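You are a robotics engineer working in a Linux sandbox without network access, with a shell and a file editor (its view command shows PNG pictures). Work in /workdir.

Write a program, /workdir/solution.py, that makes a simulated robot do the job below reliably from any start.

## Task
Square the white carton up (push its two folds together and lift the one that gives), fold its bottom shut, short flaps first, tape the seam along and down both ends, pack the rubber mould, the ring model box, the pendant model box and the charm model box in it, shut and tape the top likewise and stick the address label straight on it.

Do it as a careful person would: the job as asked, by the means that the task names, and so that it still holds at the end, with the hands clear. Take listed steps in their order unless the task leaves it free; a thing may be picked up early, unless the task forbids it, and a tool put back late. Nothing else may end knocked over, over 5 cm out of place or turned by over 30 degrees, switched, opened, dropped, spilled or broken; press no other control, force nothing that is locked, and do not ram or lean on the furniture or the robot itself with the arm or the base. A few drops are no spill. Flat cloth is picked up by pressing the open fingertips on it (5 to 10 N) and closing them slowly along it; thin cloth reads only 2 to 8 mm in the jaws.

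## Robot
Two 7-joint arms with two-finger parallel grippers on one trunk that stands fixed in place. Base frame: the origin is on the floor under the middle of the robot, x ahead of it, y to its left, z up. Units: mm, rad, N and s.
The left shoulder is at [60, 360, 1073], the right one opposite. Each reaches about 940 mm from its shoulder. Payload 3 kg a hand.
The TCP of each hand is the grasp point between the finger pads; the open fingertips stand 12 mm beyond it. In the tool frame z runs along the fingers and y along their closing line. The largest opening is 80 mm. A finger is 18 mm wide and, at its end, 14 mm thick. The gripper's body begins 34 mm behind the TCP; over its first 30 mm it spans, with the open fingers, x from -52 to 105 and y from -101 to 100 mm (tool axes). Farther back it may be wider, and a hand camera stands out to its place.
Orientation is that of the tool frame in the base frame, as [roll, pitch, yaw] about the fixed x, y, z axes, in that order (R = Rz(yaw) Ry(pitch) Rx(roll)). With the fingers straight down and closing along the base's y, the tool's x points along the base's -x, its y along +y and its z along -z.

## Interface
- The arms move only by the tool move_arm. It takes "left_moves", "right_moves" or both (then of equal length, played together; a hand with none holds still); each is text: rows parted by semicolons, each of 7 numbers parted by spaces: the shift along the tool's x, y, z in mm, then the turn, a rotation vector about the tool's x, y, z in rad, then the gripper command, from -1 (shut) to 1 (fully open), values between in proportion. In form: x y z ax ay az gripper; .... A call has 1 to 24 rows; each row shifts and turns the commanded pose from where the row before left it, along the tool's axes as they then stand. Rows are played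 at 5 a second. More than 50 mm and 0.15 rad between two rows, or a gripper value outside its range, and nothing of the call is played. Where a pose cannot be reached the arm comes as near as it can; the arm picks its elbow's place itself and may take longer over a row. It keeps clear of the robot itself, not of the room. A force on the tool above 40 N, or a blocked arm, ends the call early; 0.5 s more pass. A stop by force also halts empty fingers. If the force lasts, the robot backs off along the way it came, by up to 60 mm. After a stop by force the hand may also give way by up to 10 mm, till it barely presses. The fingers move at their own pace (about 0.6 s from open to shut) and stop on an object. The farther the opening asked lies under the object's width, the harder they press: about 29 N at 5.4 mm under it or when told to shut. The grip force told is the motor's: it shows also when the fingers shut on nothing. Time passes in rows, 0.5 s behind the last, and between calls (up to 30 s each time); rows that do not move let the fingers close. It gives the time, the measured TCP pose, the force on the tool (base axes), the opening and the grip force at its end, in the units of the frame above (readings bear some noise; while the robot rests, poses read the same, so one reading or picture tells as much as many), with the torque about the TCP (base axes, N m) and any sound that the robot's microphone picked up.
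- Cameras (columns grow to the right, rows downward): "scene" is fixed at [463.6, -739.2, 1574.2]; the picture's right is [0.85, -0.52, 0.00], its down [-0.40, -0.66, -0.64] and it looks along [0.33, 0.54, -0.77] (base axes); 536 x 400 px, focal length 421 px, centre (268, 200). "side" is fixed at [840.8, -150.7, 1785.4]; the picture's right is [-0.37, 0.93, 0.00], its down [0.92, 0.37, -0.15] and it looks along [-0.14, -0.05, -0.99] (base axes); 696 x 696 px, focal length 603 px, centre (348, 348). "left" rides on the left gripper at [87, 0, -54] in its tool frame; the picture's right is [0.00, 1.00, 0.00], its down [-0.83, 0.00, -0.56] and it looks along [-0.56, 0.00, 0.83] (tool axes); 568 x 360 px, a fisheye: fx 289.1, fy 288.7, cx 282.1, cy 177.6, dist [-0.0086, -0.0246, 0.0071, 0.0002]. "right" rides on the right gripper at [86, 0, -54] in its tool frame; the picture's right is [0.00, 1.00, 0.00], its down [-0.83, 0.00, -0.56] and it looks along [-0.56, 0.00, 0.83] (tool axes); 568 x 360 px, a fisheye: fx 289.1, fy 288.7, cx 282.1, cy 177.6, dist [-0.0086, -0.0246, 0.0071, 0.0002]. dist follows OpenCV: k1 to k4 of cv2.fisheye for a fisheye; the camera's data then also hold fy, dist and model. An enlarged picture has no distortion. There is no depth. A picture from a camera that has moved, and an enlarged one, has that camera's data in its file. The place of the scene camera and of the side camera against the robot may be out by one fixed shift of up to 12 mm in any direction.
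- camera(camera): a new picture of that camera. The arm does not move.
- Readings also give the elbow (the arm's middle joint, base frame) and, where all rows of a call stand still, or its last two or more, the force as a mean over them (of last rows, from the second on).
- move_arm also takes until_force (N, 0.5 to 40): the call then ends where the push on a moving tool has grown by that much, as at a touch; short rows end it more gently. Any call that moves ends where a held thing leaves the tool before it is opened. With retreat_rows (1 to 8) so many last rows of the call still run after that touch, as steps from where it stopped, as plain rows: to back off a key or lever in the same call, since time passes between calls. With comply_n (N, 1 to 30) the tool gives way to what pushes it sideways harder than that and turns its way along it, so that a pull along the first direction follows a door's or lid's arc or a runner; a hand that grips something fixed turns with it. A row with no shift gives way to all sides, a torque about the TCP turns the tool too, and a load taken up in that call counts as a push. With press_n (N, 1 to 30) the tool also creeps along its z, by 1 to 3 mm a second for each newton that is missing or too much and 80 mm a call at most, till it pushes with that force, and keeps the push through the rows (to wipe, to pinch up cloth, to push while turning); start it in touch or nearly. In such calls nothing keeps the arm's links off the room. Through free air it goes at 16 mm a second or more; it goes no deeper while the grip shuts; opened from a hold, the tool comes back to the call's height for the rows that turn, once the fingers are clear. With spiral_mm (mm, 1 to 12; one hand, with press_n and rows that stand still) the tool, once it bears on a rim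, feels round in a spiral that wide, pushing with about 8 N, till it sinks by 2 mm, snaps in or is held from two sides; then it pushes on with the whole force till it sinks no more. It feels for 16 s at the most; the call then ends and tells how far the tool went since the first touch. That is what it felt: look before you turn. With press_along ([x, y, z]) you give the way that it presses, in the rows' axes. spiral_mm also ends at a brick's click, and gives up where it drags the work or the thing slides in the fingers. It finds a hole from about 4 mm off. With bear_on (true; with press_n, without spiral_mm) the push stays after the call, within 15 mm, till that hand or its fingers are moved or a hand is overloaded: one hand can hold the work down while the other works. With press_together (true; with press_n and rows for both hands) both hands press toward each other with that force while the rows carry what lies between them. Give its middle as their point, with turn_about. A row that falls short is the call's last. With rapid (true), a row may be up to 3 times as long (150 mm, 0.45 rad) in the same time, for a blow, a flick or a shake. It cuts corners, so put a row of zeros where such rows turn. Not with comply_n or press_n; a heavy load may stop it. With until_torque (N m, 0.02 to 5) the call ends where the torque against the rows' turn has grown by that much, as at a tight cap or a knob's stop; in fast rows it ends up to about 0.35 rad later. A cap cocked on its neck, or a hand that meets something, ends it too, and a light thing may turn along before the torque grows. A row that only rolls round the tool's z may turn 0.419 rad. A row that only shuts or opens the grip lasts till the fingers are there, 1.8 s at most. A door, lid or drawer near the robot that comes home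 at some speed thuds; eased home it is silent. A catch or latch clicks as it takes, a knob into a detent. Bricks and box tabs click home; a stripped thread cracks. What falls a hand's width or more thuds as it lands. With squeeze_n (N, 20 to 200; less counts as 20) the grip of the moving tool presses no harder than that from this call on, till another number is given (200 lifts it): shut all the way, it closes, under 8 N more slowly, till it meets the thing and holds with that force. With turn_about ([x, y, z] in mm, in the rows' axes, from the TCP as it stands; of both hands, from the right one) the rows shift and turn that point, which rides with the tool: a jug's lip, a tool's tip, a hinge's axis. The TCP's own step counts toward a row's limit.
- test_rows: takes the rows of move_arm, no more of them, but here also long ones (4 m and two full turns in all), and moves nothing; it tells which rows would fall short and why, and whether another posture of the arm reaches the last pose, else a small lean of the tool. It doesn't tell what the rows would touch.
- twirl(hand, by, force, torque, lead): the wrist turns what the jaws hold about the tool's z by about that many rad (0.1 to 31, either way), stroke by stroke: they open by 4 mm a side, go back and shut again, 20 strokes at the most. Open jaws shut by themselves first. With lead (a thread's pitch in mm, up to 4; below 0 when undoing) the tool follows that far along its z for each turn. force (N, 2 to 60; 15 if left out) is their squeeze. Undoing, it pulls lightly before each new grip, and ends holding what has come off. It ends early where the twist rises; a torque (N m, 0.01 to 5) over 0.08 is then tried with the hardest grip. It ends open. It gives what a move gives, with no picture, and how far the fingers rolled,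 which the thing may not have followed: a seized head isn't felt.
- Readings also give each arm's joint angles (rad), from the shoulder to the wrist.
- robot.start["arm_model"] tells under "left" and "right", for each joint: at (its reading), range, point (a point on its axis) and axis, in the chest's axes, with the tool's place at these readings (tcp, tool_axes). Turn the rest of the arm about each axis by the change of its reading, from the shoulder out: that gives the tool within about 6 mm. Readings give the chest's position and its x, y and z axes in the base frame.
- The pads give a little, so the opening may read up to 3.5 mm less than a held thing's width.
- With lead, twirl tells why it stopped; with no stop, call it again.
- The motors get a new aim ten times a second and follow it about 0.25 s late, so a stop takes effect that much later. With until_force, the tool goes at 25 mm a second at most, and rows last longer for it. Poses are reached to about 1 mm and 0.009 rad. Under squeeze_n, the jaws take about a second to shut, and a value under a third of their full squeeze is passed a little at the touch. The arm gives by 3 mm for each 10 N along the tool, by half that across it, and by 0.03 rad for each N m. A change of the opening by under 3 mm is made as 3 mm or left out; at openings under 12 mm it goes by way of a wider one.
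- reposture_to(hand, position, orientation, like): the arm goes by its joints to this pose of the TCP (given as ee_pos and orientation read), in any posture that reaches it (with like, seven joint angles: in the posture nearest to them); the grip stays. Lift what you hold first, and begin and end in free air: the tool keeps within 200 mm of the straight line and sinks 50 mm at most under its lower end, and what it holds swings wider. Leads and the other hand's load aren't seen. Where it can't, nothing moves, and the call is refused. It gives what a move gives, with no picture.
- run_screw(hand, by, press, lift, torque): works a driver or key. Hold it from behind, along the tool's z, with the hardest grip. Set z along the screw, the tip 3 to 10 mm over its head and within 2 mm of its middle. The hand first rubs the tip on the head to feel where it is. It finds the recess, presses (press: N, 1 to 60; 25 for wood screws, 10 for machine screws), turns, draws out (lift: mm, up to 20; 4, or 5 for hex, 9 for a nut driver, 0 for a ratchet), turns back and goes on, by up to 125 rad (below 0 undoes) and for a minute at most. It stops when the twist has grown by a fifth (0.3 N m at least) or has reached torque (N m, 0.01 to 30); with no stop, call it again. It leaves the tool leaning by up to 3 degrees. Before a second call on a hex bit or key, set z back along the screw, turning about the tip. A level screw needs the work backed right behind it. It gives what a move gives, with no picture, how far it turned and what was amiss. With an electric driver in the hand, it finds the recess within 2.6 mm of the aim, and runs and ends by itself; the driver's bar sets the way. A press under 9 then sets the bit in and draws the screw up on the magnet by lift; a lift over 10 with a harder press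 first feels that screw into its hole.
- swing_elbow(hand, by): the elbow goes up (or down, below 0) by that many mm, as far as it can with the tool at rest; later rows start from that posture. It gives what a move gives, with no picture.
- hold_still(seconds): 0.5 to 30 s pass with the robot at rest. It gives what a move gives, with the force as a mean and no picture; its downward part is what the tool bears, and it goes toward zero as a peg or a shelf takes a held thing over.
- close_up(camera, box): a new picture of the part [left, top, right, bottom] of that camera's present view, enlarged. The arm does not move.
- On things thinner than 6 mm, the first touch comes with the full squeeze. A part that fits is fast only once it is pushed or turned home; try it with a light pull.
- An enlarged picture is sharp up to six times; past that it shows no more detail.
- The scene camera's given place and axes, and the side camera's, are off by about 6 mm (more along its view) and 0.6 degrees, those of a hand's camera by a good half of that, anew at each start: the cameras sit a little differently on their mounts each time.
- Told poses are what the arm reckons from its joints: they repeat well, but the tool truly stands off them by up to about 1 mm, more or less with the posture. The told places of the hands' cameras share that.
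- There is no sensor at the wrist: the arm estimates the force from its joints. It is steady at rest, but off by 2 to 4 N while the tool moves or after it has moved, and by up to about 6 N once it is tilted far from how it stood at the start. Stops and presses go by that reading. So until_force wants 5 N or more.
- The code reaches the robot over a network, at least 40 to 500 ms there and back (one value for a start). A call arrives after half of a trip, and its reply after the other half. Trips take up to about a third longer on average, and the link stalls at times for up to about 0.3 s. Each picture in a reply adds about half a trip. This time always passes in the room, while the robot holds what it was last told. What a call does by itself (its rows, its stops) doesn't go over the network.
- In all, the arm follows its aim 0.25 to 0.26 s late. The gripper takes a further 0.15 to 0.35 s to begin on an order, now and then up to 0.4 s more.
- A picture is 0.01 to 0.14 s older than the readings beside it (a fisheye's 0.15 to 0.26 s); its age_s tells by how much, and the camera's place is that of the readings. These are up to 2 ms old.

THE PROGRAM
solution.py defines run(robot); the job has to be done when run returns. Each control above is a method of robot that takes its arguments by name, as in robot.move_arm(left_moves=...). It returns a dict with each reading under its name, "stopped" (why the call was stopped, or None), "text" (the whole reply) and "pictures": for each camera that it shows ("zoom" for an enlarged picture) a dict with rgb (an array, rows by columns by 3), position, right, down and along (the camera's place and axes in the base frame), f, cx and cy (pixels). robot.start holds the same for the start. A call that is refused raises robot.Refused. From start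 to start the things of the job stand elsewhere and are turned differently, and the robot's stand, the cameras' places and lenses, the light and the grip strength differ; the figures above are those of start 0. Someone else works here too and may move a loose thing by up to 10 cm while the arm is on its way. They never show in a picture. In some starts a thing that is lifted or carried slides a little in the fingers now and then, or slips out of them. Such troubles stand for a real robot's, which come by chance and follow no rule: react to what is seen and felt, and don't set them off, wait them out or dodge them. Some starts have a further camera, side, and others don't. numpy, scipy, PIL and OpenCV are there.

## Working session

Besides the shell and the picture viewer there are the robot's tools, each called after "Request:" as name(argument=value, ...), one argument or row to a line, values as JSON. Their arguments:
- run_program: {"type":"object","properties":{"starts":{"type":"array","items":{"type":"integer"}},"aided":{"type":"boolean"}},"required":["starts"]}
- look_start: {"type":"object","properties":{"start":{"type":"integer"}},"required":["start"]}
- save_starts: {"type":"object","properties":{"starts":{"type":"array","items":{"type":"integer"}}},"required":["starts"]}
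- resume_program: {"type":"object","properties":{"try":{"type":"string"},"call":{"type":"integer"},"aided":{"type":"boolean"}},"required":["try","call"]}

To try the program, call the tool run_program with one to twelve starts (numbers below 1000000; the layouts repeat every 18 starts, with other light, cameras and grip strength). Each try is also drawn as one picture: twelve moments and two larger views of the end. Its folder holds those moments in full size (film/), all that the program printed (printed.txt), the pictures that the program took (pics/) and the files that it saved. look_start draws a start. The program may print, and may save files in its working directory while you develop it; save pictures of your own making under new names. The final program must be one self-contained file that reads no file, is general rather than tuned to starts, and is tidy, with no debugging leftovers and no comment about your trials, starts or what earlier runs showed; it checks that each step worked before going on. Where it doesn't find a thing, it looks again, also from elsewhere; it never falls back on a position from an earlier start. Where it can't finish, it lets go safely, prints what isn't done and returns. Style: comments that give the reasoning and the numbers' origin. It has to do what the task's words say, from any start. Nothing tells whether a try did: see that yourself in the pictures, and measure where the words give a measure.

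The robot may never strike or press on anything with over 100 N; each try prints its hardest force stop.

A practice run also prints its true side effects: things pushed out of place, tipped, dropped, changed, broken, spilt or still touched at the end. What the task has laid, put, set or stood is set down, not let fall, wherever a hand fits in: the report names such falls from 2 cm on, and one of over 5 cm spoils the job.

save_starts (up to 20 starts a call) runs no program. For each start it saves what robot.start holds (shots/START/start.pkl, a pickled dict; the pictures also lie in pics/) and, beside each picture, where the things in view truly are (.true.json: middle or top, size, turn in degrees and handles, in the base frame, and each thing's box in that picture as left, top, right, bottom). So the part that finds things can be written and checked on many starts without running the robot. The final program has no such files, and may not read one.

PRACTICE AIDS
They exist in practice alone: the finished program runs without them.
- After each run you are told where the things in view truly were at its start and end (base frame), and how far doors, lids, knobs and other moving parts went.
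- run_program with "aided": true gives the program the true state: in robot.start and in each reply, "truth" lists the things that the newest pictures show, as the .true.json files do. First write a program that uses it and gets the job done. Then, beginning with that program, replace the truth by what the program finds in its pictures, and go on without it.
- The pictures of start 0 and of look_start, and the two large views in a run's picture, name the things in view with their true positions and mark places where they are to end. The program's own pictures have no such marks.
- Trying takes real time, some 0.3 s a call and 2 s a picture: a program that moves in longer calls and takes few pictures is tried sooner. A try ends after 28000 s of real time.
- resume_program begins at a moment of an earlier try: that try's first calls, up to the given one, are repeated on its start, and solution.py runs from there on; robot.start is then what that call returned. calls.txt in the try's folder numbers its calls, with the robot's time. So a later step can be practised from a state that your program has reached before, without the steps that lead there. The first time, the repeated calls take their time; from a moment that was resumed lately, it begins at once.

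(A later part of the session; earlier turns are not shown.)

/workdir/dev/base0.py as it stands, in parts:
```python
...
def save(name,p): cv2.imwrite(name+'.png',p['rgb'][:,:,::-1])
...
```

View /workdir/tmp/v.png

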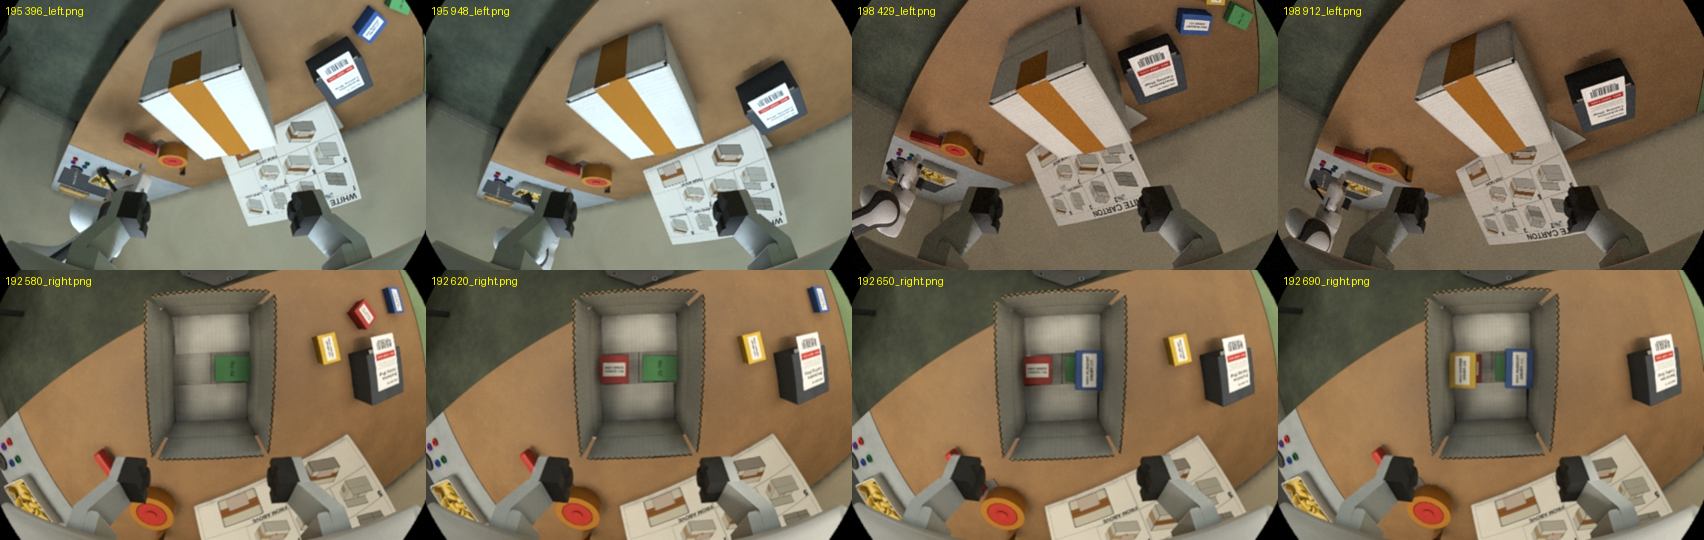

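View /workdir/tmp/w.png

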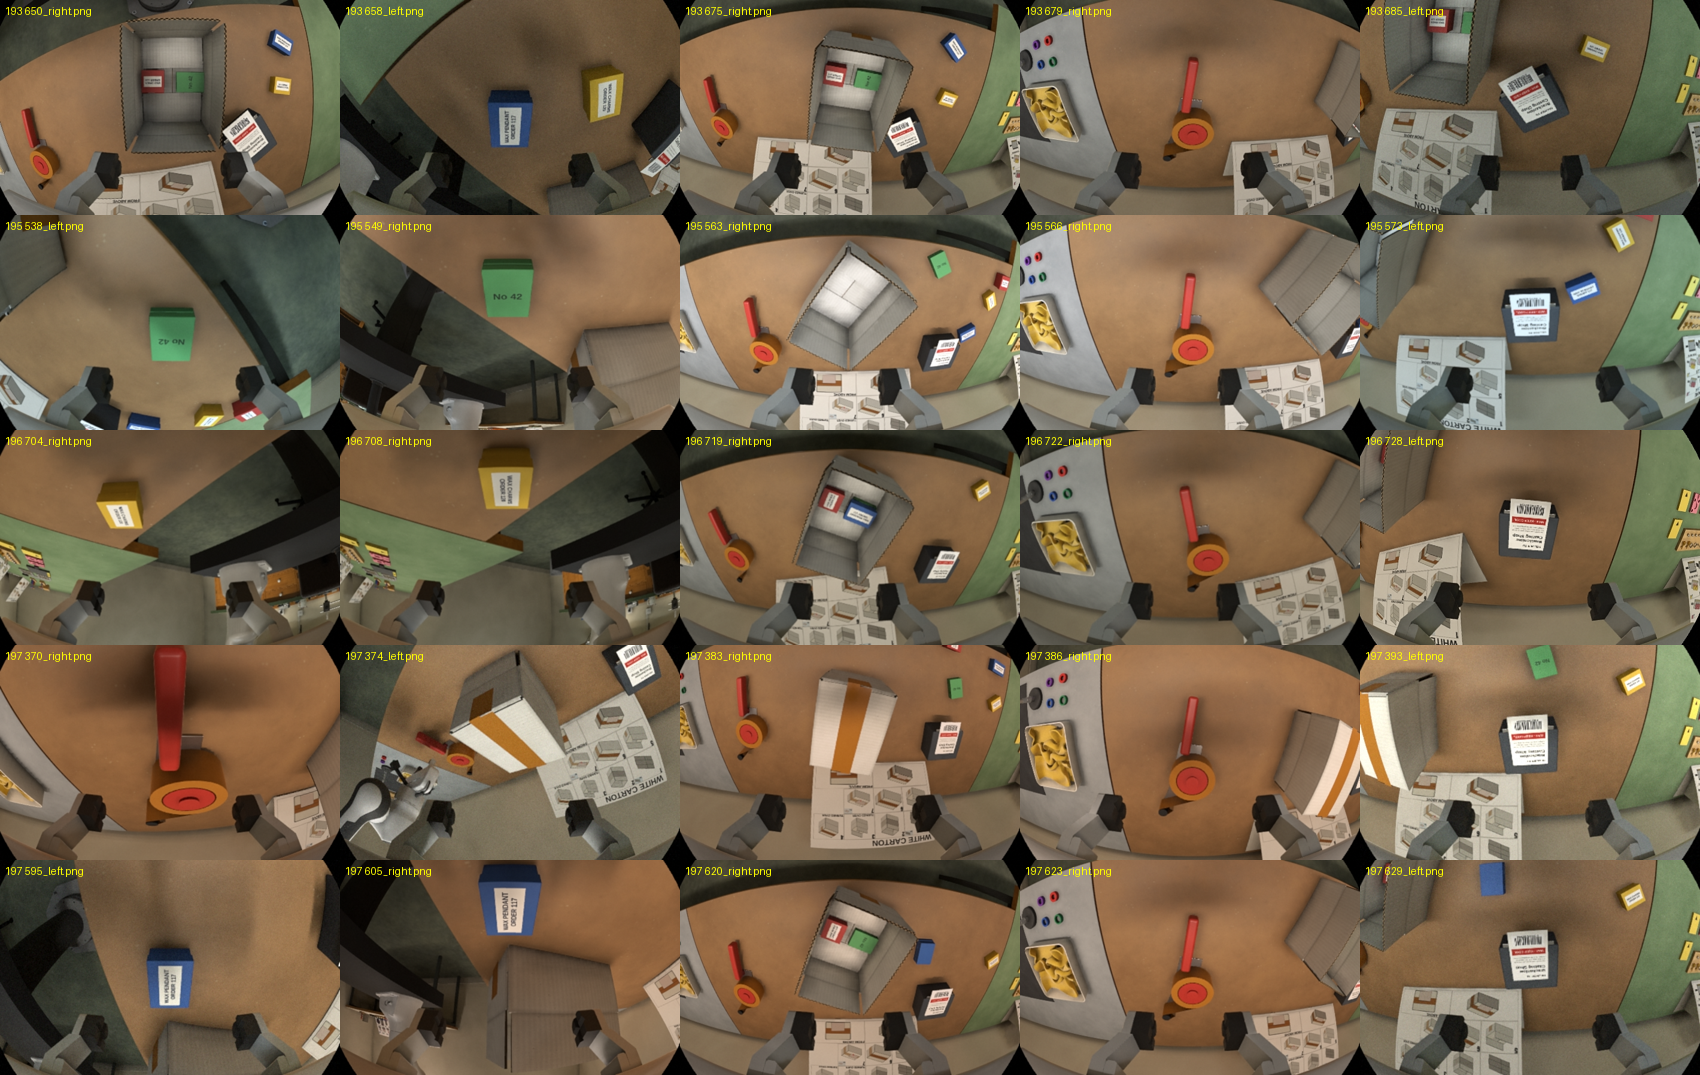

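```bash
cd /workdir; python3 - <<'P'
import glob,os,json
from PIL import Image, ImageDraw
W,H=426,270; m=Image.new('RGB',(W*4,H))
for i,s in enumerate((193,195,196,197)):
    fs=sorted(glob.glob('runs/132_start%d/pics/*right.png'%s),key=lambda f:int(os.path.basename(f).split('_')[0]))
    f=[f for f in fs if abs(json.load(open(f[:-3]+'json'))['along'][2]+.974)<.004][-1]
    im=Image.open(f).convert('RGB').crop((130,10,438,270)).resize((W,H)); ImageDraw.Draw(im).text((5,5),'%d %s'%(s,os.path.basename(f)),fill=(255,255,0)); m.paste(im,(W*i,0))
m.save('tmp/v.png')
P
cmp solution.py bak/solution_c24.py && echo "solution.py is the file of run 132"
```

```text
solution.py is the file of run 132
```

View /workdir/tmp/v.png

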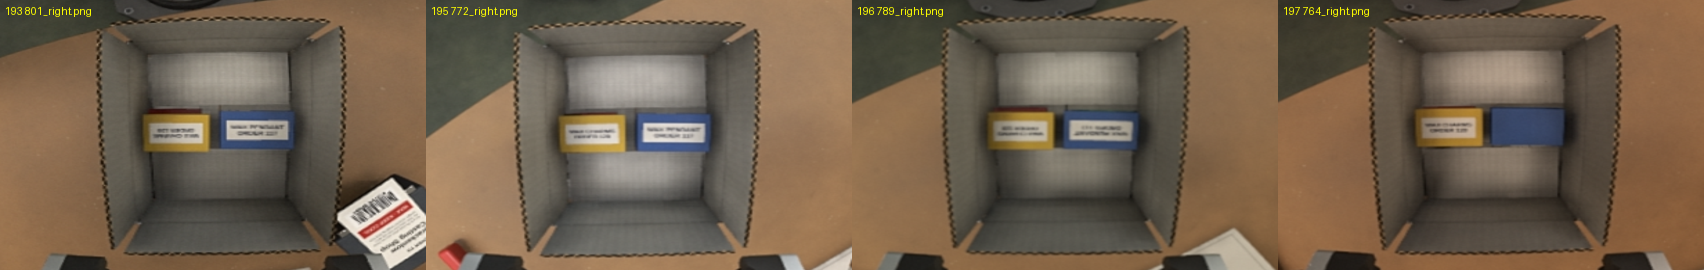

